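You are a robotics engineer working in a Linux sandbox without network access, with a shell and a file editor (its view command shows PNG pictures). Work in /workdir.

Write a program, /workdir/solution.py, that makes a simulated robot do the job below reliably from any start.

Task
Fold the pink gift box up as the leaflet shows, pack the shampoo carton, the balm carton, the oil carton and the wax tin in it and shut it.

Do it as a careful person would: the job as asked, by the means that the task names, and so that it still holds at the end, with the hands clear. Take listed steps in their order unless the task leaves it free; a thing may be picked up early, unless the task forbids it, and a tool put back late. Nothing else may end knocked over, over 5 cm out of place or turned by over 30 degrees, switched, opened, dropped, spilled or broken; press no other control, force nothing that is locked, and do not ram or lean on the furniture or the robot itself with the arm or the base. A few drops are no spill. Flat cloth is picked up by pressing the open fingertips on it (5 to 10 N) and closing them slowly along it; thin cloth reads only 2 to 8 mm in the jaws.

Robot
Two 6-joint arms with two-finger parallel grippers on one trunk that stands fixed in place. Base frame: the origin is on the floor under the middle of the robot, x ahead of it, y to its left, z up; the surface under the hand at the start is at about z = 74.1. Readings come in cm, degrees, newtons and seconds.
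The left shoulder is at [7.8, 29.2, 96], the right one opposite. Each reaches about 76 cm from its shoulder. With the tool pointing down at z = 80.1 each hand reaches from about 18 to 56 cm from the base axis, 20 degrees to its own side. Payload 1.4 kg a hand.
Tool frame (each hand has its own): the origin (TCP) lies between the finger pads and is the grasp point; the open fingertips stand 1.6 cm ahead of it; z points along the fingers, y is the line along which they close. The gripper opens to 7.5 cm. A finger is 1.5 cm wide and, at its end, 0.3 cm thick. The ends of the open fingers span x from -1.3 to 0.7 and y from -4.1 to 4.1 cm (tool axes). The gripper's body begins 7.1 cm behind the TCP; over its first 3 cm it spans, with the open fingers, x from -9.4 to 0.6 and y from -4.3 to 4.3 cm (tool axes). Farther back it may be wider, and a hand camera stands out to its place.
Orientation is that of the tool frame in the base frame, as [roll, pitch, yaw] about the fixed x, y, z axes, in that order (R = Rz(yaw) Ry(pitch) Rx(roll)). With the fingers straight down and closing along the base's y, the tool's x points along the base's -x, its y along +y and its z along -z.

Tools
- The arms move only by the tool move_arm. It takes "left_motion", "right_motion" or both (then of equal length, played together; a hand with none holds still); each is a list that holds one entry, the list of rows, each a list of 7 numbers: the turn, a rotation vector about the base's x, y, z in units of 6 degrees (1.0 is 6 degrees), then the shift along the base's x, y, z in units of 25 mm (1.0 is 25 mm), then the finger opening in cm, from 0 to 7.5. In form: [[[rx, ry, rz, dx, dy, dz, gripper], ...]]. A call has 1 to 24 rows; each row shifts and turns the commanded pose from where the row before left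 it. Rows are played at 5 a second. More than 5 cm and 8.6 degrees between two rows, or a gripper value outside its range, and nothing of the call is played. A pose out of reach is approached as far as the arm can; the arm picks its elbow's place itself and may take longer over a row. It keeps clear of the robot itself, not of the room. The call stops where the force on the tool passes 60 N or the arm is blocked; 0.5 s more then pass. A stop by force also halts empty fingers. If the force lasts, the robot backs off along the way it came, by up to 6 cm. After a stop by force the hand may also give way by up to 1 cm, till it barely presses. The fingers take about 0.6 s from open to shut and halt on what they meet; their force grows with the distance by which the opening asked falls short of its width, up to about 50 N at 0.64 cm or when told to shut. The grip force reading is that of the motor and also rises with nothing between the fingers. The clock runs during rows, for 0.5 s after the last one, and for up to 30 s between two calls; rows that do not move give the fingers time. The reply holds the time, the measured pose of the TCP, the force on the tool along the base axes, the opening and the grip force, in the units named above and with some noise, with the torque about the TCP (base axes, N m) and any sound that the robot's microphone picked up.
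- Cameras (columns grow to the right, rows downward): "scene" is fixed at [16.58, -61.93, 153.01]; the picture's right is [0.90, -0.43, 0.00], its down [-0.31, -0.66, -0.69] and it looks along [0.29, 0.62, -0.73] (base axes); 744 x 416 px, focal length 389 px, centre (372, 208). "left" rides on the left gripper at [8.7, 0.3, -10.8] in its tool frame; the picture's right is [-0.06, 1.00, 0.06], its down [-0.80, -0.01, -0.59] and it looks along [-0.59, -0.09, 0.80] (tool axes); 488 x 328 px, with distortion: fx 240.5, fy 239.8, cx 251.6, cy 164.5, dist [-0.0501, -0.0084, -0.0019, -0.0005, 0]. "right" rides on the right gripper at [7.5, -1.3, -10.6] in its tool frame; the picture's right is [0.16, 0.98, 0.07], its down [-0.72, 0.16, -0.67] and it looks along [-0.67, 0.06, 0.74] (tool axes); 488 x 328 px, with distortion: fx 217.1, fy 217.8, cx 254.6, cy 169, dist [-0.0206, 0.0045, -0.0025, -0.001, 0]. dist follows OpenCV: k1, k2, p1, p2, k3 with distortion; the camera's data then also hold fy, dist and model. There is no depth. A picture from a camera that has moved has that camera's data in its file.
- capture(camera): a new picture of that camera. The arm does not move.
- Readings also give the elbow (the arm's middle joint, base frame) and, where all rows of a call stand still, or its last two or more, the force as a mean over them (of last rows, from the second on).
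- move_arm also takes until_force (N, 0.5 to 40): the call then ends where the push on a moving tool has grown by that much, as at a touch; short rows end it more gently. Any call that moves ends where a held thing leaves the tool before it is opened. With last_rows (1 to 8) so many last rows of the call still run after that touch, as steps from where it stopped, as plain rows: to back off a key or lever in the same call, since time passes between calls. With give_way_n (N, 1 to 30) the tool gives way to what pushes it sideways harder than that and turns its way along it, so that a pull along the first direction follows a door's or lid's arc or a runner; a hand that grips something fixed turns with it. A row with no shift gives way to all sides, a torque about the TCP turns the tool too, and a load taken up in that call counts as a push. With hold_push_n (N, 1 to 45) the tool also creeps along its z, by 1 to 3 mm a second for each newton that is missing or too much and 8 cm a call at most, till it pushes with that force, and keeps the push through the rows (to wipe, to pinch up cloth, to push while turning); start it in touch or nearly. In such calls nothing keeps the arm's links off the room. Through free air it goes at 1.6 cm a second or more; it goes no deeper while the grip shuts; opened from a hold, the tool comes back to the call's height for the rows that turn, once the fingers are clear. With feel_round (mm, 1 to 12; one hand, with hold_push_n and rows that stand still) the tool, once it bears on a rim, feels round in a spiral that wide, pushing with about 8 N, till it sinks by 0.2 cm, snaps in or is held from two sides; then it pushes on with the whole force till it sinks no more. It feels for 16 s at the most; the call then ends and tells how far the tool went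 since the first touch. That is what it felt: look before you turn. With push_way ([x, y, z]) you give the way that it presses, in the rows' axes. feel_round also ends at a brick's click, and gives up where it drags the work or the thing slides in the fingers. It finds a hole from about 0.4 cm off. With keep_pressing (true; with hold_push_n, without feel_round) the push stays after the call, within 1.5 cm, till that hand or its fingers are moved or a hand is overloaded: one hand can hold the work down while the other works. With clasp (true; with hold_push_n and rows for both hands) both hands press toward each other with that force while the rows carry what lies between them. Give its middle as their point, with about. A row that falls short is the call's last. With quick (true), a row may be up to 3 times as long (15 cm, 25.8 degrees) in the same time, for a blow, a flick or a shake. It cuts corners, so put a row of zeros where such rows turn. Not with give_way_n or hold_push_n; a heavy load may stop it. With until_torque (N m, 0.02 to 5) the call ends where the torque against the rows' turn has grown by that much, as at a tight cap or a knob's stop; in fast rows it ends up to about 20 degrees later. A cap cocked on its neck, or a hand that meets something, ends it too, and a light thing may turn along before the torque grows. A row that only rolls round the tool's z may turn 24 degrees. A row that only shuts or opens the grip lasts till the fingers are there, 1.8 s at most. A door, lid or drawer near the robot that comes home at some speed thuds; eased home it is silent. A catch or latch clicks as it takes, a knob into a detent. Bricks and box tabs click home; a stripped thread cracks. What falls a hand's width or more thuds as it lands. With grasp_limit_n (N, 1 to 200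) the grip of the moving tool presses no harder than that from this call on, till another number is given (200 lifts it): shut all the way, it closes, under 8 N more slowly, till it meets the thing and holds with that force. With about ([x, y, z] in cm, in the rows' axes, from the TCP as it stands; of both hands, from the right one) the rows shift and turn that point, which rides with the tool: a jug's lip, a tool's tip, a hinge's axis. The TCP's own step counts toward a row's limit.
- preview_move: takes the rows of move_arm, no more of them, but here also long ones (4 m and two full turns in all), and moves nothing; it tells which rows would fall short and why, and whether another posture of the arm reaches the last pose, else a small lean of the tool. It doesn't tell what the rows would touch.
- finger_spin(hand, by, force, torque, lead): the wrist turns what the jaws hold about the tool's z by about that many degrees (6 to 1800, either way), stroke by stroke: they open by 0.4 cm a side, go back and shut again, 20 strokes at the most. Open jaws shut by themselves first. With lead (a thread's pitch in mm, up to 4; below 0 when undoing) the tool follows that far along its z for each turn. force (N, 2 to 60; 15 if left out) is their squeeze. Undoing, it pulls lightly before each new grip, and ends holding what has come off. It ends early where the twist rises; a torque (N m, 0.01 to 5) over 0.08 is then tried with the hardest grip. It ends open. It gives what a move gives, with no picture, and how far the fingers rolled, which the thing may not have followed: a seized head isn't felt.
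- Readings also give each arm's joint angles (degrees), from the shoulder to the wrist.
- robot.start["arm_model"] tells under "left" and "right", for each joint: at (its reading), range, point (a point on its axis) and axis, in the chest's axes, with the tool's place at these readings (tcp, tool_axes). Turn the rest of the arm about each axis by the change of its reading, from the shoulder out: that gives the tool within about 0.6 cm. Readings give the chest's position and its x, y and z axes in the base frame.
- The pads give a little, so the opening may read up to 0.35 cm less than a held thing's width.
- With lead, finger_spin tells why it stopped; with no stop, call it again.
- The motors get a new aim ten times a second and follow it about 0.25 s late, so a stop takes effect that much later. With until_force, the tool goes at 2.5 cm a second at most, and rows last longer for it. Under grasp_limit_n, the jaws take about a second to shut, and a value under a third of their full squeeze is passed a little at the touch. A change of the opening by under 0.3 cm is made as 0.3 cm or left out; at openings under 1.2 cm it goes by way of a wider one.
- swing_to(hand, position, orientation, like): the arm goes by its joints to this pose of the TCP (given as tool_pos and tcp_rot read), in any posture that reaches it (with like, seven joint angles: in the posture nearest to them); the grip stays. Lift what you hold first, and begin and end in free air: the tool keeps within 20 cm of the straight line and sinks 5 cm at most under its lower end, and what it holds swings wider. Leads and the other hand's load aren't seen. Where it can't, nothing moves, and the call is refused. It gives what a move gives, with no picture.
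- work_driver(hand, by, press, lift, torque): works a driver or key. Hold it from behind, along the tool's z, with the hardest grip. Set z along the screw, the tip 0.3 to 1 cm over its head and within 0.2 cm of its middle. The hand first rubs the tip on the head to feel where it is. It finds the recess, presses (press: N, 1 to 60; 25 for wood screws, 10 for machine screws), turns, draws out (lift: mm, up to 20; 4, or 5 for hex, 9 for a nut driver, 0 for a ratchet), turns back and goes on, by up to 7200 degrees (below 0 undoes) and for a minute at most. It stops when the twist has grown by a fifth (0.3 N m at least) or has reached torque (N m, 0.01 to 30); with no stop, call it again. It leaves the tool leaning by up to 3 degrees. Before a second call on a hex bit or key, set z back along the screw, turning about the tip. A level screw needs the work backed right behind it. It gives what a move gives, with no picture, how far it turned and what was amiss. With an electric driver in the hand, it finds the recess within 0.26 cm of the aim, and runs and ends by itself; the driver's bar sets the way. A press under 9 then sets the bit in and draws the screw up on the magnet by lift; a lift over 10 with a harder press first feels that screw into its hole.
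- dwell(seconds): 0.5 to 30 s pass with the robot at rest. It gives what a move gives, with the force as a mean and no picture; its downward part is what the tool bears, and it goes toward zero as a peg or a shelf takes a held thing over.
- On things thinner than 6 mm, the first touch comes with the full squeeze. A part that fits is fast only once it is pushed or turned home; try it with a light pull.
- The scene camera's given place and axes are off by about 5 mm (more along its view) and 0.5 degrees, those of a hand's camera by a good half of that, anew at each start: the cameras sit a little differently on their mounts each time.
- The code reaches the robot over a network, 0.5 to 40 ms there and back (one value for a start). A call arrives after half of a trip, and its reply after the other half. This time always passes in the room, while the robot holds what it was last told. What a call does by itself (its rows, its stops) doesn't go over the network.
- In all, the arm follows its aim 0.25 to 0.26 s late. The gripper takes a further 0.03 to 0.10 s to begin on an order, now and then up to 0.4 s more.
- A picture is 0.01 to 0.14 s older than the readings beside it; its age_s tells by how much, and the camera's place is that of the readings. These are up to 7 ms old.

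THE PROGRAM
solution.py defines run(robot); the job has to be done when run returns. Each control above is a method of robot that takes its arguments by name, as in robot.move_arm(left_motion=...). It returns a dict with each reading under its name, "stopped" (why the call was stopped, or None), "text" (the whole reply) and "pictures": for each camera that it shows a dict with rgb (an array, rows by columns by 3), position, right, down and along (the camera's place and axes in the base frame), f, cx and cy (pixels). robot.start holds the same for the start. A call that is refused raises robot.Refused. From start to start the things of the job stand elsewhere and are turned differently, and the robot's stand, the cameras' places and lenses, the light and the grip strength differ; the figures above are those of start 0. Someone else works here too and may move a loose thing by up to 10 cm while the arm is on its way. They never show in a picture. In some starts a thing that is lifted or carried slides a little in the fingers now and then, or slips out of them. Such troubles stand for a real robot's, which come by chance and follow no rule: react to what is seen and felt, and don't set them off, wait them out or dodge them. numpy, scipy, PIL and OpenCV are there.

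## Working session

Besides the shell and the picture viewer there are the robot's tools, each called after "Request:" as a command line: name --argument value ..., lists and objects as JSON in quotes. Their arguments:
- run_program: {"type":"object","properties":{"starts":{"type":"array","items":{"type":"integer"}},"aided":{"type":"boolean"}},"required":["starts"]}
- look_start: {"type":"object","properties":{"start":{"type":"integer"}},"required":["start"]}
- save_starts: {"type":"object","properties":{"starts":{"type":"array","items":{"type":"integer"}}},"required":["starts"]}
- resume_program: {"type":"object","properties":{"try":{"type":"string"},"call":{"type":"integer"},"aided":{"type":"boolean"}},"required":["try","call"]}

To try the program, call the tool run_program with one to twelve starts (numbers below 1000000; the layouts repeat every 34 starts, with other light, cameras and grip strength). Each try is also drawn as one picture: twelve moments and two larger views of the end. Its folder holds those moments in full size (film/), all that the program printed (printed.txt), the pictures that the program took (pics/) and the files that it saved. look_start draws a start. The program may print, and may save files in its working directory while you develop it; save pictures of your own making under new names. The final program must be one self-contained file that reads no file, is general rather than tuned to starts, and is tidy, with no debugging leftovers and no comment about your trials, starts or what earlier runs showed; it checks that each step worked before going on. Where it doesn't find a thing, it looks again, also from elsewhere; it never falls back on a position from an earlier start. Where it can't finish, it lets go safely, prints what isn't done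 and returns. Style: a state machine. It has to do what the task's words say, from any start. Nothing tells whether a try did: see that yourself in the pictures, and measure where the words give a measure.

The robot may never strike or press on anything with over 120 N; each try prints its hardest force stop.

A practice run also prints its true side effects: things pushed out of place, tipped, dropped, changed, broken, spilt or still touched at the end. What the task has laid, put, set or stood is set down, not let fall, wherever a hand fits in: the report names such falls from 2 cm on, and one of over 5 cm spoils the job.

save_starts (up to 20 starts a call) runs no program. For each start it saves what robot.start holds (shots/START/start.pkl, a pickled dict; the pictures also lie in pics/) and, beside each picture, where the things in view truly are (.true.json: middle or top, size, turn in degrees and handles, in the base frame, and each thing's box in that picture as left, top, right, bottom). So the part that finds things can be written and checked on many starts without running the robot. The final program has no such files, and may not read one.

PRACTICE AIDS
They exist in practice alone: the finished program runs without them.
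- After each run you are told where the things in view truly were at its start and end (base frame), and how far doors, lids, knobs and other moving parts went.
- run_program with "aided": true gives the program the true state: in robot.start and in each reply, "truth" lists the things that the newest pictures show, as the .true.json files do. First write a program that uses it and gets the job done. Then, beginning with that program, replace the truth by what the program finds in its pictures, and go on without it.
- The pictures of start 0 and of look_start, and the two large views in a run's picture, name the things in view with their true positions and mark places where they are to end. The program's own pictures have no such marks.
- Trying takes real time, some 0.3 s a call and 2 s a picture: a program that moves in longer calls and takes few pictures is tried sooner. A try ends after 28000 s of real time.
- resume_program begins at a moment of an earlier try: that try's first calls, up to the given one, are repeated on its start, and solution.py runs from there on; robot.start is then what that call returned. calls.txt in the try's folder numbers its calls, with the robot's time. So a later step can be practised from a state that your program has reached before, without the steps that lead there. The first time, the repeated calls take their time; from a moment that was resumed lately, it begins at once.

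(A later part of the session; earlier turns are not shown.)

View /workdir/v/a.png

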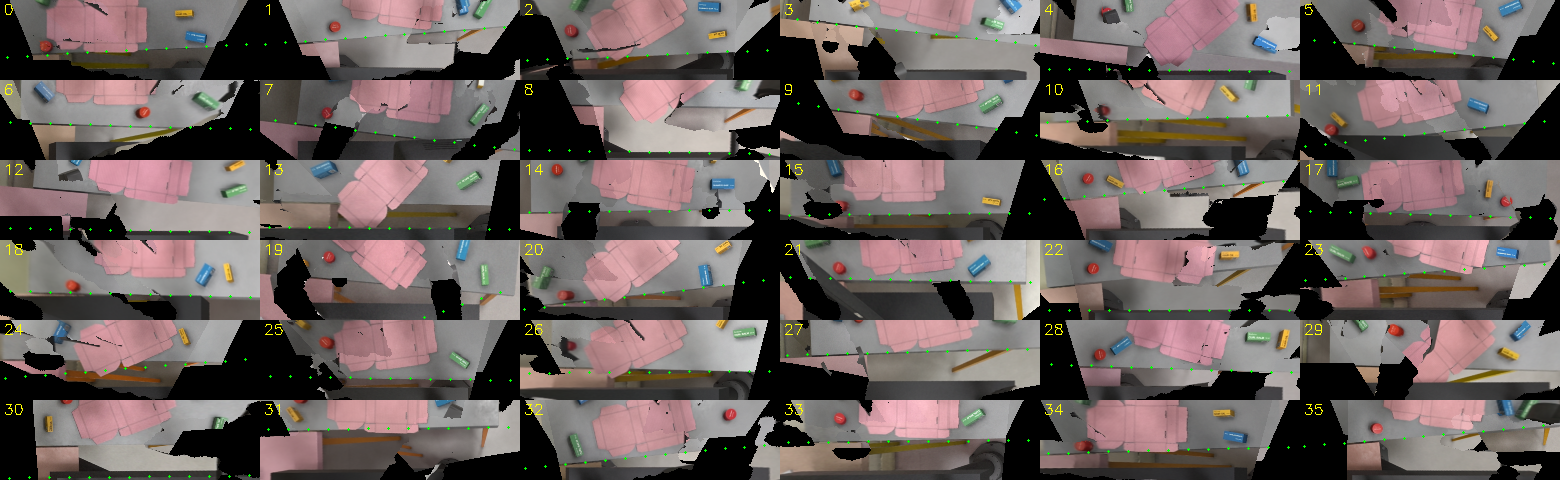

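```bash
cd /workdir && wc -l src/*.py dev/*.py && cat mk.py && cat src/a_geom.py src/b_blank.py
```

```text
   188 src/a_geom.py
   119 src/b_blank.py
   130 src/c_view.py
   256 src/d_world.py
    80 src/e_goods.py
   306 src/e_rig.py
   411 src/f_fold.py
   206 src/g_pack.py
   269 src/h_job.py
    37 dev/cam.py
     8 dev/ed.py
   147 dev/exp_lib.py
    91 dev/hook.py
    77 dev/kin.py
    16 dev/lk.py
   106 dev/model.py
    10 dev/mont.py
    22 dev/t2.py
    14 dev/t3.py
    12 dev/tools.py
    79 dev/track0.py
    29 dev/x1.py
    18 dev/x2.py
    30 dev/xl.py
  2661 total
#!/usr/bin/env python3
import sys,glob,zlib,base64,py_compile
s="".join(open(f).read() for f in sorted(glob.glob('/workdir/src/[a-z]_*.py')))
if len(sys.argv)>1:
    s+=open('/workdir/dev/hook.py').read()+open('/workdir/dev/xl.py').read()
    s+="CK = %r\n"%(base64.b64encode(zlib.compress(open(glob.glob('/workdir/runs/%s*/ck_%s.pkl'%(sys.argv[2],sys.argv[3]))[0],'rb').read())) if len(sys.argv)>2 else None)
    s+=open('/workdir/dev/%s.py'%sys.argv[1]).read()
open('/workdir/solution.py','w').write(s);py_compile.compile('/workdir/solution.py',doraise=True)
"""Fold the pink gift box as its leaflet shows, pack the four goods in it and shut it.

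Lengths are in cm, angles in degrees, forces in newtons.
"""
import enum
import itertools
import re
from collections import namedtuple
from contextlib import contextmanager

import cv2
import numpy as np
from scipy.optimize import least_squares
from scipy.spatial.distance import cdist
from scipy.spatial.transform import Rotation

# ---------------------------------------------------------------- geometry

EX, EY, EZ = np.eye(3)
RAD = np.pi / 180
DOWN = np.diag([-1.0, 1.0, -1.0])


def sin(deg):
    return np.sin(np.radians(deg))


def cos(deg):
    return np.cos(np.radians(deg))


def heading(v):
    return np.degrees(np.arctan2(v[1], v[0]))


def wrap(deg, period=360):
    return (deg + period / 2) % period - period / 2


def norm(v):
    return np.linalg.norm(v, axis=-1)


def unit(v):
    return np.asarray(v, float) / norm(v)


def rot(axis, deg):
    """Turn about a unit axis; an array of angles gives an array of matrices."""
    x, y, z = axis
    K = np.array([[0, -z, y], [z, 0, -x], [-y, x, 0]], float)
    deg = np.asarray(deg, float)[..., None, None]
    return np.eye(3) + sin(deg) * K + (1 - cos(deg)) * (K @ K)


def rotvec(R):
    return np.degrees(Rotation.from_matrix(R).as_rotvec())


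def pose(R=np.eye(3), p=(0, 0, 0)):
    T = np.zeros(R.shape[:-2] + (4, 4))
    T[..., :3, :3], T[..., :3, 3], T[..., 3, 3] = R, p, 1
    return T


def nudge(six):
    return pose(cv2.Rodrigues(np.radians(six[3:]))[0], six[:3])


def inv(T):
    return pose(T[:3, :3].T, -T[:3, :3].T @ T[:3, 3])


def apply(T, points):
    return np.asarray(points, float) @ T[:3, :3].T + T[:3, 3]


def corners_of(block):
    return apply(block[0], list(itertools.product(*zip(*block[1:]))))


def top_of(block):
    return corners_of(block)[:, 2].max()


def block_distance(points, T, low, high):
    p = apply(inv(T), points)
    out = np.maximum(low - p, p - high)
    return norm(np.maximum(out, 0)) + np.minimum(out.max(-1), 0)


# ---------------------------------------------------------------- the arms

HANDS = ("left", "right")
CAMERAS = (*HANDS, "scene")
SIDE = {"left": 1, "right": -1}
OTHER = {"left": "right", "right": "left"}
JOINT_LOW = np.array([-148.0, -88.0, 28.0, -88.0, 2.0, -118.0])
JOINT_HIGH = np.array([173.0, 118.0, 175.0, 88.0, 178.0, 118.0])
STIFFNESS = np.array([80.0, 80.0, 80.0, 10.0, 10.0, 10.0]) * RAD   # N m for each degree
STICTION = np.array([0.12, 0.38, 0.28, 0.22, 0.2, 0.22])           # how far a joint trails its command
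GEAR_GIVE = 0.07                                                   # unread give, as a share of the read one
WIDE = 7.5


def frames(hand, q):
    """Poses of the six joints and the tool; q may hold many postures."""
    s, q = SIDE[hand], np.asarray(q, float)
    links = ((-s * EZ, 0, (6, 30 * s, 96)), (EY, 0, (2, 0, 0)), (EY, 90, (0, 0, 26.4)),
             (EY, 90, (24.5, 0, 6)), (s * EX, 90, (0, 0, -7.4)), (s * EZ, 0, (0, 0, 0)))
    chain = [np.eye(4)]
    for j, (axis, zero, offset) in enumerate(links):
        chain.append(chain[-1] @ pose(rot(axis, q[..., j] - zero), offset))
    return np.stack(chain[1:] + [chain[-1] @ pose(DOWN, (-4.4, 0, -16.63))], -3)


def fk(hand, q):
    return frames(hand, q)[..., 6, :, :]


def joint_axes(hand, q):
    """Each joint's axis and a point on it."""
    s, F = SIDE[hand], frames(hand, q)[:6]
    return np.einsum("nij,nj->ni", F[:, :3, :3], [-s * EZ, EY, EY, EY, s * EX, s * EZ]), F[:, :3, 3]


def ik(hand, T):
    s = SIDE[hand]
    wrist = apply(T, (-4.4, 0, -16.63)) - (6, 30 * s, 96)
    M = rot(EZ, -heading(wrist)) @ T[:3, :3] @ DOWN
    pitch = heading((M[2, 2], M[0, 2]))
    roll = np.degrees(np.arcsin(np.clip(-M[1, 2], -1, 1)))
    out, up = norm(wrist[:2]) - 2 + 7.4 * sin(pitch), wrist[2] + 7.4 * cos(pitch)
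    a, b = 26.4, np.hypot(24.5, 6)
    stretch = (out * out + up * up - a * a - b * b) / (2 * a * b)
    bend = np.degrees(np.arccos(np.clip(stretch, -1, 1))) - 60 * max(stretch - 1, 0)
    shoulder = heading((up, out)) - heading((a + b * cos(bend), b * sin(bend)))
    elbow = bend + heading((24.5, 6))
    return np.array([-s * heading(wrist), shoulder, elbow, 180 + pitch - shoulder - elbow,
                     90 + s * roll, s * heading((M[1, 1], M[1, 0]))])


def joint_margin(q):
    return np.minimum(q - JOINT_LOW, JOINT_HIGH - q).min(-1)


def arm_balls():
    """Balls that cover an arm: frame, place in it, radius, which finger carries it, and whether it is a finger's blade."""
    balls = []
    for k in (1, -1):
        balls += [(6, x, k * y, z, r, k, 1) for x, y, z, r in (
            (-0.1, 0.1, 1.1, 0.5), (-0.5, 0.3, 0, 0.9), (-0.5, 0.5, -1.5, 1.0), (-2.2, 0.4, -1.6, 0.9),
            (-0.9, 1.1, -3.3, 1.4), (-3.4, 1.0, -3.6, 1.4))]
        balls += [(6, x, k * 2, -6.6, 1.7, k, 0) for x in (-1.1, -4.4, -7.8)]
        balls += [(6, x, k * 2.4, -8, 2.1, 0, 0) for x in (-1.6, -7.2)]
    balls += [(6, x, 0, z, r, 0, 0) for x, z, r in (
        (-1, -6.8, 1.4), (-7.8, -6.8, 1.4), (-4.4, -11.5, 3.2), (-4.4, -16.6, 3.5),
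        (2.5, -13, 1.0), (6, -13, 1.0), (9.3, -12.2, 2.0))]
    balls += [(3, -4, 0, -7.4, 3.3, 0, 0), (3, -3, 0, -3.5, 3, 0, 0), (3, 0, 0, 0, 4, 0, 0)]
    balls += [(2, x, 0, 6, 3.5, 0, 0) for x in (4, 9, 14, 19)] + [(2, 0, 0, 0, 4.5, 0, 0)]
    return np.array(balls, float)


BALLS = arm_balls()
RADII, BLADE = BALLS[:, 4], BALLS[:, 6] > 0


def ball_places(hand, q, grip):
    F = frames(hand, q)[..., BALLS[:, 0].astype(int), :3, :]
    local = BALLS[:, 1:4] + np.multiply.outer(grip / 2, np.outer(BALLS[:, 5], EY))
    return np.einsum("...ij,...j->...i", F[..., :3], local) + F[..., 3]


def pad(across=0.0):
    """A fingertip's corner on the camera's side, so far from the middle along the closing line."""
    return np.array([0.4, across, 1.6])


def tool_at(R, place, point=pad()):
    """The tool pose that brings this point of the tool to that place."""
    return pose(R, np.asarray(place, float) - R @ point)


def blade_corners(finger, grip):
    """Corners of the last 3 cm of a finger (1 or -1)."""
    return np.array([(x, finger * (grip / 2 + y), z) for x, y, z in (
        (0.45, 0, 1.6), (0.45, 0.26, 1.6), (-0.6, 0, 1.6), (-0.6, 0.26, 1.6),
        (0.45, 0, -1.4), (0.45, 1.15, -1.4), (-3.2, 0, -1.4), (-3.2, 0.5, -1.4))])


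# ---------------------------------------------------------------- the blank
# Its own frame has the origin on the table under the floor's middle, and y toward the lid.

BOARD = 0.29
MID = BOARD / 2
HALF_X, HALF_Y, WALL, LID = 9.16, 8.16, 4.72, 15.29
TOP = WALL + BOARD
Panel = namedtuple("Panel", "parent crease axis outline")


def blank_panels():
    def whole(half):
        return half + [(-x, y) for x, y in half[::-1]]

    panels = {
        "floor": (None, (0, 0), EX, whole([(HALF_X, -HALF_Y), (HALF_X, HALF_Y)])),
        "front": ("floor", (0, -HALF_Y), -EX, whole([(HALF_X, -12.88), (HALF_X, -HALF_Y)])),
        "rim": ("front", (0, -12.88), -EX, whole([(8.68, -13.54), (8.68, -12.88)])),
        "inner": ("rim", (0, -13.54), -EX, whole([(3.4, -17.95), (3.4, -18.18), (6.75, -18.18), (6.75, -17.95),
                                                  (8.68, -17.95), (8.68, -13.54)])),
        "back": ("floor", (0, HALF_Y), EX, whole([(HALF_X, HALF_Y), (HALF_X, 12.87)])),
        "lid": ("back", (0, 12.87), EX, whole([(8.7, 12.87), (8.7, 28.16)])),
        "flap": ("lid", (0, 28.16), EX, whole([(8.2, 28.16), (7.0, 32.0)])),
    }
    for s, tag in ((1, "+"), (-1, "-")):
        for name, parent, crease, axis, outline in (
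            ("side", "floor", (HALF_X, 0), -s * EY, [(HALF_X, -7.82), (13.9, -7.82), (13.9, 7.82), (HALF_X, 7.82)]),
            ("front ear", "side" + tag, (11.5, -7.82), -EX,
             [(9.36, -13.66), (12.55, -13.66), (13.72, -11.7), (13.72, -7.82), (9.36, -7.82)]),
            ("back ear", "side" + tag, (11.5, 7.82), EX,
             [(9.36, 7.82), (13.72, 7.82), (13.72, 11.3), (12.55, 13.1), (9.36, 13.1)]),
            ("wing", "lid", (8.7, 21.8), -s * EY,
             [(8.7, 13.5), (9.7, 13.85), (10.9, 15.0), (11.8, 16.3), (12.5, 17.7), (12.5, 26.0), (8.7, 27.45)]),
        ):
            panels[name + tag] = (parent, (s * crease[0], crease[1]), axis, [(s * x, y) for x, y in outline][::s])
    return {name: Panel(parent, np.array([*crease, MID]), axis, np.array(outline, float))
            for name, (parent, crease, axis, outline) in panels.items()}


PANELS = blank_panels()
NAMES = list(PANELS)
SLOTS = [np.array([(x, -7.78), (x, -7.26), (x + 3.65, -7.26), (x + 3.65, -7.78)]) for x in (-6.9, 3.25)]


def lineage(name):
    return [name] + lineage(PANELS[name].parent) if name else []


CARRIES = np.array([[a in lineage(b) for b in NAMES] for a in NAMES])


def cell(xy):
    return np.clip(np.rint((xy + (16, 20)) * 20), 0, (639, 1079)).astype(np.int32)


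def blank_map():
    """Raster of the flat blank: each cell holds its panel's number, or -1."""
    raster = np.full((1080, 640), -1, np.int32)
    for i, name in enumerate(NAMES):
        cv2.fillPoly(raster, [cell(PANELS[name].outline)], i)
    return cv2.fillPoly(raster, [cell(slot) for slot in SLOTS], -1)


BLANK_MAP = blank_map()


def panel_at(xy):
    ij = cell(xy)
    return BLANK_MAP[ij[..., 1], ij[..., 0]]


def edge_samples(step=0.6):
    """Points along all panel edges: panel number, place, outward direction, and whether the edge is a cut one."""
    rows = []
    for i, name in enumerate(NAMES):
        for loop in [PANELS[name].outline] + (SLOTS if name == "floor" else []):
            for a, b in zip(loop, np.roll(loop, -1, 0)):
                n, out = int(round(norm(b - a) / step)), unit(b - a)[::-1] * (1, -1)
                for k in range(n):
                    p = a + (b - a) * (k + 0.5) / n
                    rows.append((i, *p, MID, *out, 0, panel_at(p + 0.09 * out) < 0))
    rows = np.array(rows)
    return rows[:, 0].astype(int), rows[:, 1:4], rows[:, 4:7], rows[:, 7] > 0


EDGE_PANEL, EDGE_PLACE, EDGE_OUT, EDGE_CUT = edge_samples()


def folded(box, angles):
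    """Pose of each panel, from flat coordinates to the base frame."""
    poses = {}
    for name, (parent, crease, axis, _) in PANELS.items():
        R = rot(axis, angles.get(name, 0.0))
        poses[name] = poses[parent] @ pose(R, crease - R @ crease) if parent else box
    return poses


def crease_frame(name):
    """In flat coordinates: the origin is under the crease, x points out along the flat panel, z up."""
    _, crease, axis, _ = PANELS[name]
    return pose(np.column_stack([np.cross(EZ, axis), -axis, EZ]), crease * (1, 1, 0))


def panel_blocks(poses):
    return [(T, np.append(PANELS[name].outline.min(0), 0), np.append(PANELS[name].outline.max(0), BOARD))
            for name, T in poses.items()]


def first_hit(poses, eye, targets):
    """For rays from the eye through the targets: how far along the first panel is met (1 at the target)."""
    T = np.array([poses[name] for name in NAMES])
    start = np.einsum("pji,pj->pi", T[:, :3, :3], eye - T[:, :3, 3])[:, None]
    way = (targets - eye) @ T[:, :3, :3]
    face = MID + np.multiply.outer((0, MID), np.sign(start[..., 2] - MID))
    t = (face - start[..., 2]) / np.where(abs(way[..., 2]) < 1e-6, 1e-6, way[..., 2])
    hit = (t > 0) & (panel_at(start[..., :2] + t[..., None] * way[..., :2]) == np.arange(len(NAMES))[:, None])
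    return np.where(hit, t, np.inf).min((0, 1))
```

```bash
cd /workdir && cat src/c_view.py src/d_world.py
```

```text
# ---------------------------------------------------------------- pictures

Tint = namedtuple("Tint", "hue spread palest deepest")
PINK = Tint(-12, 28, 0.15, 0.6)
CELL = 0.5
GRID = np.stack(np.meshgrid(np.arange(0, 95, CELL), np.arange(-65, 65, CELL), [0.0]), -1)[:, :, 0]


def sample(image, px):
    px = np.asarray(px, np.float32)
    return cv2.remap(image, px[..., 0], px[..., 1], cv2.INTER_LINEAR, borderMode=cv2.BORDER_REPLICATE)


class View:
    """One picture with its lens. T is the camera's pose as given; World.eye corrects it."""

    def __init__(self, camera, picture, gains=1):
        self.camera = camera
        self.rgb = cv2.GaussianBlur(np.float32(np.asarray(picture["rgb"], float) * gains), (0, 0), 0.7)
        self.size = np.array(self.rgb.shape[1::-1])
        u, _, vt = np.linalg.svd(np.column_stack([picture["right"], picture["down"], picture["along"]]))
        self.T = pose(u @ vt, picture["position"])
        self.f = np.array([picture["f"], picture.get("fy") or picture["f"]], float)
        self.centre = np.array([picture["cx"], picture["cy"]], float) - 0.5
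        self.dist = np.zeros(5) if picture.get("dist") is None else np.asarray(picture["dist"], float)
        red, green, blue = cv2.split(self.rgb)
        self.pink = red - green - np.maximum(0, green - blue)
        self.bright = self.rgb.max(2)
        self.free = np.ones(self.pink.shape, np.uint8)
        self.read = self.bend = None

    def lens(self, P):
        """Pixels of points given in the camera's axes."""
        z = np.maximum(P[..., 2], 0.5)
        x, y = P[..., 0] / z, P[..., 1] / z
        k1, k2, p1, p2, k3 = self.dist
        r = np.minimum(x * x + y * y, 2.6)
        gain = 1 + r * (k1 + r * (k2 + r * k3))
        a, b = np.clip(x, -1.6, 1.6), np.clip(y, -1.6, 1.6)
        u = x * gain + 2 * p1 * a * b + p2 * (r + 2 * a * a)
        v = y * gain + p1 * (r + 2 * b * b) + 2 * p2 * a * b
        return np.stack([u, v], -1) * self.f + self.centre

    def project(self, eye, points):
        return self.lens(apply(inv(eye), points))

    def on_plane(self, eye, px, z):
        """Where the rays through these pixels meet a level plane."""
        lens = np.array([(self.f[0], 0, self.centre[0]), (0, self.f[1], self.centre[1]), (0, 0, 1)])
        flat = cv2.undistortPoints(np.asarray(px, float).reshape(-1, 1, 2), lens, self.dist)[:, 0]
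        rays = flat @ eye[:3, :2].T + eye[:3, 2]
        return eye[:3, 3] + rays * (z - eye[2, 3]) / np.minimum(rays[:, 2:], -0.05)

    def tinted(self, tint):
        """Mask of the pixels that have this tint."""
        hue, saturation, value = cv2.split(cv2.cvtColor(self.rgb, cv2.COLOR_RGB2HSV))
        return np.uint8((abs(wrap(hue - tint.hue)) < tint.spread) & (saturation > tint.palest)
                        & (saturation < tint.deepest) & (saturation * value > 9))

    def table_pixels(self, eye, z):
        """For each cell of the table's grid: its pixel, and whether the picture shows it."""
        cells = GRID + z * EZ
        px = self.project(eye, cells)
        return px, self.shows(px) & (apply(inv(eye), cells)[..., 2] > 3)

    def grey_gains(self, eye, z):
        """The gains of red, green and blue that make the table grey."""
        px, seen = self.table_pixels(eye, z)
        colours = sample(self.rgb, px)[seen & (abs(GRID[..., 0] - 46) < 17) & (abs(GRID[..., 1]) < 45)] + 1
        colours = colours[colours[:, 1] > 0.6 * np.median(colours[:, 1])]
        grey = np.median(colours[np.argsort(colours[:, 0] / colours[:, 1])[len(colours) // 10:len(colours) // 3]], 0)
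        return grey.mean() / grey

    def shows(self, px):
        """Whether these pixels lie in the picture with no arm in front."""
        ij = np.clip(np.rint(px), 0, self.size - 1).astype(int)
        return ((px > 3) & (px < self.size - 4)).all(-1) & (self.free[ij[..., 1], ij[..., 0]] > 0)

    def hide_balls(self, eye, places, radii):
        ring = rot(EZ, np.arange(0, 360, 45))[:, :, 0]
        for p, r in zip(apply(inv(eye), places), radii):
            if p[2] > r:
                across = unit(np.cross(EY, p))
                self.hide(self.lens(p + r * ring[:, :2] @ [across, np.cross(unit(p), across)]))

    def hide(self, px):
        cv2.fillConvexPoly(self.free, cv2.convexHull(np.clip(px, -3000, 3000).astype(np.int32)), 0)


Edges = namedtuple("Edges", "panel place px normal length")


def visible_edges(view, eye, poses):
    """The edge samples at which this view should show pink giving way to something else."""
    T = np.array([poses[name] for name in NAMES])[EDGE_PANEL]
    R, origin = T[:, :3, :3], eye[:3, 3]
    middle = np.einsum("nij,nj->ni", R, EDGE_PLACE) + T[:, :3, 3]
    out = np.einsum("nij,nj->ni", R, EDGE_OUT)
    facing = ((origin - middle) * R[:, :, 2]).sum(1) / norm(origin - middle)
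    face = R[:, :, 2] * np.sign(facing)[:, None]
    place = middle + MID * face
    px = view.project(eye, place)
    along = view.project(eye, place + 0.6 * np.cross(face, out)) - px
    length = norm(along) + 1e-6
    normal = along[:, ::-1] * (-1, 1) / length[:, None]
    depth = apply(inv(eye), place)[:, 2]
    k = np.flatnonzero((depth > 3) & (abs(facing) > 0.12) & view.shows(px))
    k = k[(1 - first_hit(poses, origin, place[k])) * depth[k] < 0.3]
    beyond = place[k] + (2.5 * depth[k] / view.f[0])[:, None] * normal[k] @ eye[:3, :2].T
    cut_width = ((view.project(eye, place[k] - BOARD * face[k]) - px[k]) * normal[k]).sum(1)
    k = k[np.isinf(first_hit(poses, origin, beyond)) | (EDGE_CUT[k] & (cut_width > 1.4))]
    return Edges(EDGE_PANEL[k], place[k], px[k], normal[k], length[k])


def find_edges(view, edges, reach):
    """How far along each normal the nearest drop in pink lies (pixels), and whether there is one."""
    far = int(2 * np.max(reach)) + 4
    steps = np.arange(-far, far + 1)
    lines = edges.px[:, None] + steps[None, :, None] * edges.normal[:, None]
    pink = sample(view.pink, lines)
    level = max(np.percentile(pink.max(1), 65), 15)
    pink = np.minimum(pink, 1.3 * level) / level
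    drop = pink[:, :-2] - pink[:, 2:]
    score = drop * view.shows(lines[:, 1:-1]) * np.exp(-0.5 * (steps[1:-1] / (np.reshape(reach, (-1, 1)) + 1)) ** 2)
    score[:, 1:-1] *= (drop[:, 1:-1] >= drop[:, 2:]) & (drop[:, 1:-1] >= drop[:, :-2]) & (drop[:, 1:-1] > 0.17)
    i, j = np.arange(len(drop)), score[:, 2:-2].argmax(1) + 2
    a, b, c = drop[i, j - 1], drop[i, j], drop[i, j + 1]
    return steps[j + 1] + np.clip(0.5 * (c - a) / np.maximum(2 * b - a - c, 1e-3), -0.5, 0.5), score[i, j] > 0


# ---------------------------------------------------------------- what is known

class World:
    """A Kalman filter over the box's pose, its crease angles, and the errors of the arms and cameras."""

    BOX = np.arange(4)                                  # x, y, table height, yaw
    PLACE = np.array([0, 1, 3])
    CREASE = {name: 3 + i for i, name in enumerate(NAMES) if i}
    OFFSET = {"left": np.arange(18, 24), "right": np.arange(24, 30)}
    PLAY = {"left": np.arange(30, 36), "right": np.arange(36, 42)}
    MOUNT = {"left": np.arange(42, 48), "right": np.arange(48, 54), "scene": np.arange(54, 60)}
    PLAY_SD = np.array([0.2, 0.2, 0.22, 0.3, 0.3, 0.25])

    def __init__(self, mounts):
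        self.mounts = mounts
        self.x = np.zeros(60)
        self.x[2] = 74.0
        sd = np.full(60, 0.1)
        sd[self.BOX] = 2, 2, 0.9, 4
        sd[self.MOUNT["scene"]] = 0.5, 0.5, 0.9, 0.5, 0.5, 0.5
        for hand in HANDS:
            sd[self.OFFSET[hand]] = 1.0, 1.3, 1.8, 2.8, 2.2, 2.5
            sd[self.PLAY[hand]] = self.PLAY_SD
            sd[self.MOUNT[hand]] = 0.25, 0.25, 0.4, 0.3, 0.3, 0.3
        self.P = np.diag(sd ** 2)
        self.table, self.depth = pose(p=(20, 0, 0)), 40.0   # the table's near edge, and how far it is free behind that
        self.goods, self.packed = {}, {}                    # loose goods in the base frame, packed ones in the box's

    def box(self, x=None):
        x = self.x if x is None else x
        return pose(rot(EZ, x[3]), x[:3])

    @contextmanager
    def box_at(self, place):
        """Imagines the box at another place (x, y, yaw)."""
        here = self.x[self.PLACE]
        self.x[self.PLACE] = place
        try:
            yield
        finally:
            self.x[self.PLACE] = here

    def angle(self, name):
        return self.x[self.CREASE[name]]

    def poses(self, x=None, changes=()):
        x = self.x if x is None else x
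        return folded(self.box(x), {**{name: x[i] for name, i in self.CREASE.items()}, **dict(changes)})

    def joint_error(self, hand, q, x=None):
        """By how much the unloaded joints truly differ from their readings."""
        x = self.x if x is None else x
        error = x[self.OFFSET[hand]] + x[self.PLAY[hand]]
        error[3] -= 0.9 * sin(q[1] + q[2] + q[3] - 180)
        return error

    def eye(self, view, x=None):
        x = self.x if x is None else x
        T = view.T
        if view.camera in HANDS:
            q = view.read + view.bend + self.joint_error(view.camera, view.read, x)
            T = fk(view.camera, q) @ self.mounts[view.camera]
        return T @ nudge(x[self.MOUNT[view.camera]])

    def expect(self, name, angle, sd=0.1):
        i = self.CREASE[name]
        self.x[i], self.P[i, :], self.P[:, i] = angle, 0, 0
        self.P[i, i] = sd ** 2

    def loosen_box(self, shift, turn):
        self.P[self.PLACE, self.PLACE] += shift ** 2, shift ** 2, turn ** 2

    def arm_moved(self, hand, degrees, load):
        i, keep = self.PLAY[hand], 0.95 * np.exp(-degrees / 40)
        self.x[i] *= keep
        self.P[i, :] *= keep
        self.P[:, i] *= keep
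        self.P[i, i] += (1 - keep ** 2) * (self.PLAY_SD + 0.06 * abs(load)) ** 2

    def measure(self, J, miss, sd):
        gain = self.P @ J.T @ np.linalg.inv(J @ self.P @ J.T + np.eye(len(J)) * sd ** 2)
        self.x = self.x + gain @ miss
        self.P = self.P - gain @ J @ self.P

    def find_box(self, views, yaws):
        """Puts the box where its shape best covers the pink in the views; tells how well it does (1 at best)."""
        maps, best = [], (-np.inf,)
        for view in views:
            px, seen = view.table_pixels(self.eye(view), self.x[2])
            maps.append(np.float32(seen * (2.0 * sample(view.tinted(PINK), px) - 1)))
        share = 1 / np.maximum(np.sum(np.abs(maps), 0), 1)
        for yaw in yaws:
            poses, score = self.poses(np.r_[self.x[:3], yaw, self.x[4:]]), 0
            for view, evidence in zip(views, maps):
                eye, shape = self.eye(view)[:3, 3] - self.x[:3], np.zeros((145, 145), np.float32)
                for name, T in poses.items():
                    rays = apply(T, np.insert(PANELS[name].outline, 2, MID, 1)) - self.x[:3] - eye
                    shadow = eye[:2] - rays[:, :2] * eye[2] / np.minimum(rays[:, 2:], -1)
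                    cv2.fillPoly(shape, [np.rint(shadow / CELL + 72).astype(np.int32)], 1)
                rim = cv2.dilate(shape, np.ones((9, 9))) - shape
                score = score + cv2.filter2D(evidence * share, -1, 0.5 * (shape / shape.sum() - rim / rim.sum()),
                                             borderType=cv2.BORDER_CONSTANT)
            best = max(best, (score.max(), *GRID.reshape(-1, 3)[score.argmax(), :2], yaw))
        self.x[self.PLACE] = best[1:]
        self.loosen_box(1.5, 4)
        return best[0]

    def find_table(self, views):
        """Finds the table's near edge as the longest straight line before the blank."""
        evidence = np.zeros(GRID.shape[:2], np.float32)
        for view in views:
            px, seen = view.table_pixels(self.eye(view), self.x[2])
            seen = cv2.erode(np.uint8(seen & (sample(view.pink, px) < 25)), np.ones((3, 5)))
            shade = cv2.blur(np.log(sample(view.rgb, px) + 10), (1, 3))
            change = norm(np.roll(shade, 1, 1) - np.roll(shade, -1, 1))
            grey = np.roll(np.ptp(shade, axis=2), -3, 1) < 0.2
            evidence += np.clip(change / 0.15 - 0.3, 0, 1) * seen * grey
        blank, y, best = apply(self.box(), EDGE_PLACE), GRID[:, :1, 1], (-np.inf,)
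        for turn in np.arange(-20, 20.1, 0.5):
            depths = blank @ rot(EZ, turn)[:, 0]
            edges = depths.min() - np.arange(-3, 17, CELL)
            x = (edges - y * sin(turn)) / cos(turn)
            lengths = sample(evidence, (np.stack(np.broadcast_arrays(x, y), -1) - GRID[0, 0, :2]) / CELL).sum(0)
            best = max(best, (lengths.max(), turn, edges[lengths.argmax()], depths.max()))
        _, turn, edge, farthest = best
        self.table, self.depth = pose(rot(EZ, turn)) @ pose(p=(edge, 0, 0)), farthest + 4 - edge

    def sight_fingers(self, view, grip):
        """Corrects a hand camera's mount by where its picture shows the two fingertips."""
        i, J, miss = self.MOUNT[view.camera], [], []
        for finger in (1, -1):
            def corners(six):
                return view.project(self.mounts[view.camera] @ nudge(six), blade_corners(finger, grip))
            px = corners(self.x[i])
            origin = np.rint(px[0]).astype(int) - (14, 8)
            shape = np.full((28 * 8, 29 * 8), 255, np.uint8)
            cv2.fillConvexPoly(shape, cv2.convexHull(np.rint((px - origin) * 8 + 3.5).astype(np.int32)), 0)
            shape = cv2.GaussianBlur(cv2.resize(shape, (29, 28), interpolation=cv2.INTER_AREA), (0, 0), 1)
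            window = view.bright[origin[1] - 16:origin[1] + 44, origin[0] - 16:origin[0] + 45]
            match = cv2.matchTemplate(np.minimum(window, np.percentile(window, 60)), shape.astype(np.float32),
                                      cv2.TM_CCOEFF_NORMED)
            _, best, _, at = cv2.minMaxLoc(cv2.resize(match, None, fx=5, fy=5, interpolation=cv2.INTER_CUBIC))
            if best < 0.9:
                return False
            rows = np.zeros((2, len(self.x)))
            rows[:, i] = np.transpose([(corners(self.x[i] + 0.01 * u)[0] - px[0]) / 0.01 for u in np.eye(6)])
            J.append(rows)
            miss.append((np.array(at) - 2) / 5 - 16)
        self.measure(np.vstack(J), np.concatenate(miss), 0.6)
        return True

    def edge_jacobian(self, view, x, eye, poses, edges):
        """How each edge sample moves along its normal with each unknown."""
        local = apply(inv(eye), edges.place)
        grad_local = np.stack([((view.lens(local + 0.01 * u) - edges.px) * edges.normal).sum(1) / 0.01
                               for u in np.eye(3)], 1)
        grad = grad_local @ eye[:3, :3].T

        def turned(axes, points):
            return RAD * (np.cross(edges.place, grad) @ axes.T - grad @ np.cross(axes, points).T)

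        J = np.zeros((len(grad), len(x)))
        J[:, :3] = grad
        axes = np.array([EZ] + [poses[name][:3, :3] @ PANELS[name].axis for name in NAMES[1:]])
        points = np.array([apply(poses[name], PANELS[name].crease) for name in NAMES])
        J[:, 3:18] = turned(axes, points) * CARRIES[:, edges.panel].T
        J[:, self.MOUNT[view.camera]] = -np.hstack([grad_local, RAD * np.cross(local, grad_local)])
        if view.camera in HANDS:
            arm = -turned(*joint_axes(view.camera, view.read + self.joint_error(view.camera, view.read, x)))
            J[:, self.OFFSET[view.camera]] = J[:, self.PLAY[view.camera]] = arm
        return J

    def fit(self, views, start, skip=()):
        """The estimate and its covariance that best match the edges in these views, but for the skipped panels."""
        counts = ~CARRIES[[NAMES.index(name) for name in skip]].any(0)
        x, prior = start.copy(), np.linalg.inv(self.P)
        H = prior
        for share in (1, 0.65, 0.4, 0.25, 0.14, 0.07, 0, 0):
            poses, parts = self.poses(x), []
            for view in views:
                eye = self.eye(view, x)
                edges = visible_edges(view, eye, poses)
                if len(edges.px) < 8:
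                    continue
                J = self.edge_jacobian(view, x, eye, poses, edges)
                reach = np.maximum(1.5, share * np.minimum(1.5 * np.sqrt(((J @ self.P) * J).sum(1)), 24))
                miss, found = find_edges(view, edges, reach)
                parts.append((J, miss, reach, found * counts[edges.panel] * np.minimum(edges.length / 12, 0.7)))
            if not parts:
                break
            J, miss, reach, weight = map(np.concatenate, zip(*parts))
            step = np.zeros(len(x))
            for narrow in (1, 0.7, 0.5):
                w = weight / (1 + ((miss - J @ step) / (narrow * reach + 0.5)) ** 2) ** 2
                w /= np.maximum(1, 0.3 * reach) ** 2
                H = prior + J.T @ (J * w[:, None])
                step = np.linalg.solve(H, J.T @ (w * miss) - prior @ (x - start))
            x += step
        P = np.linalg.inv(H)
        return x, (P + P.T) / 2

    def support(self, views, x, slack=1.5):
        """For each panel: the length of its edges (pixels) that the views bear out, and the length they should."""
        poses, hit, due = self.poses(x), np.zeros(len(NAMES)), np.zeros(len(NAMES))
        for view in views:
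            edges = visible_edges(view, self.eye(view, x), poses)
            if len(edges.px):
                miss, found = find_edges(view, edges, slack)
                hit += np.bincount(edges.panel, edges.length * found * np.exp(-0.5 * (miss / slack) ** 2), len(NAMES))
                due += np.bincount(edges.panel, edges.length, len(NAMES))
        return hit, due

    def merit(self, views, x, slack=1.5):
        hit, due = self.support(views, x, slack)
        return (hit - 0.4 * due).sum()

    def scan(self, views, x, doubts):
        """The best few estimates along a course that the doubtful creases may have taken together."""
        knots = np.array(list(doubts.values()), float)
        along = np.append(0, np.cumsum(abs(np.diff(knots)).sum(0)))
        course = np.tile(x, (int(along[-1] / 3) + 1, 1))
        for name, angles in zip(doubts, knots):
            course[:, self.CREASE[name]] = np.interp(3 * np.arange(len(course)), along, angles)
        merits = np.array([self.merit(views, guess, 2.5) for guess in course])
        for _ in range(3):
            best = merits.argmax()
            merits[max(best - 4, 0):best + 5] = -np.inf
            yield course[best]

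    def observe(self, views, doubts):
        """Takes in the views, and tells what share of the box's outline they bear out."""
        creases = [i for i in self.CREASE.values() if self.P[i, i] > 0.02]
        self.P[creases, creases] += 4
        fits = []
        for guess in self.scan(views, self.fit(views, self.x, doubts)[0], doubts) if doubts else [self.x]:
            for name in doubts:
                self.expect(name, guess[self.CREASE[name]], 3 if len(doubts) == 1 else 8)
            fits.append(self.fit(views, self.x))
        self.x, self.P = max(fits, key=lambda fit: self.merit(views, fit[0]))
        hit, due = self.support(views, self.x)
        return hit.sum() / (due.sum() + 1)

    def update(self, views, doubts):
        """Like observe, but searches for the box anew if it is not where it was."""
        before = self.x.copy(), self.P.copy()
        share = self.observe(views, doubts)
        if share < 0.6 and len(views) > 1:
            first, (self.x, self.P) = (self.x, self.P), before
            self.find_box(views, self.x[3] + np.arange(-45, 46, 3))
            again = self.observe(views, doubts)
            if again > share + 0.1:
                return again
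            self.x, self.P = first
        return share
```

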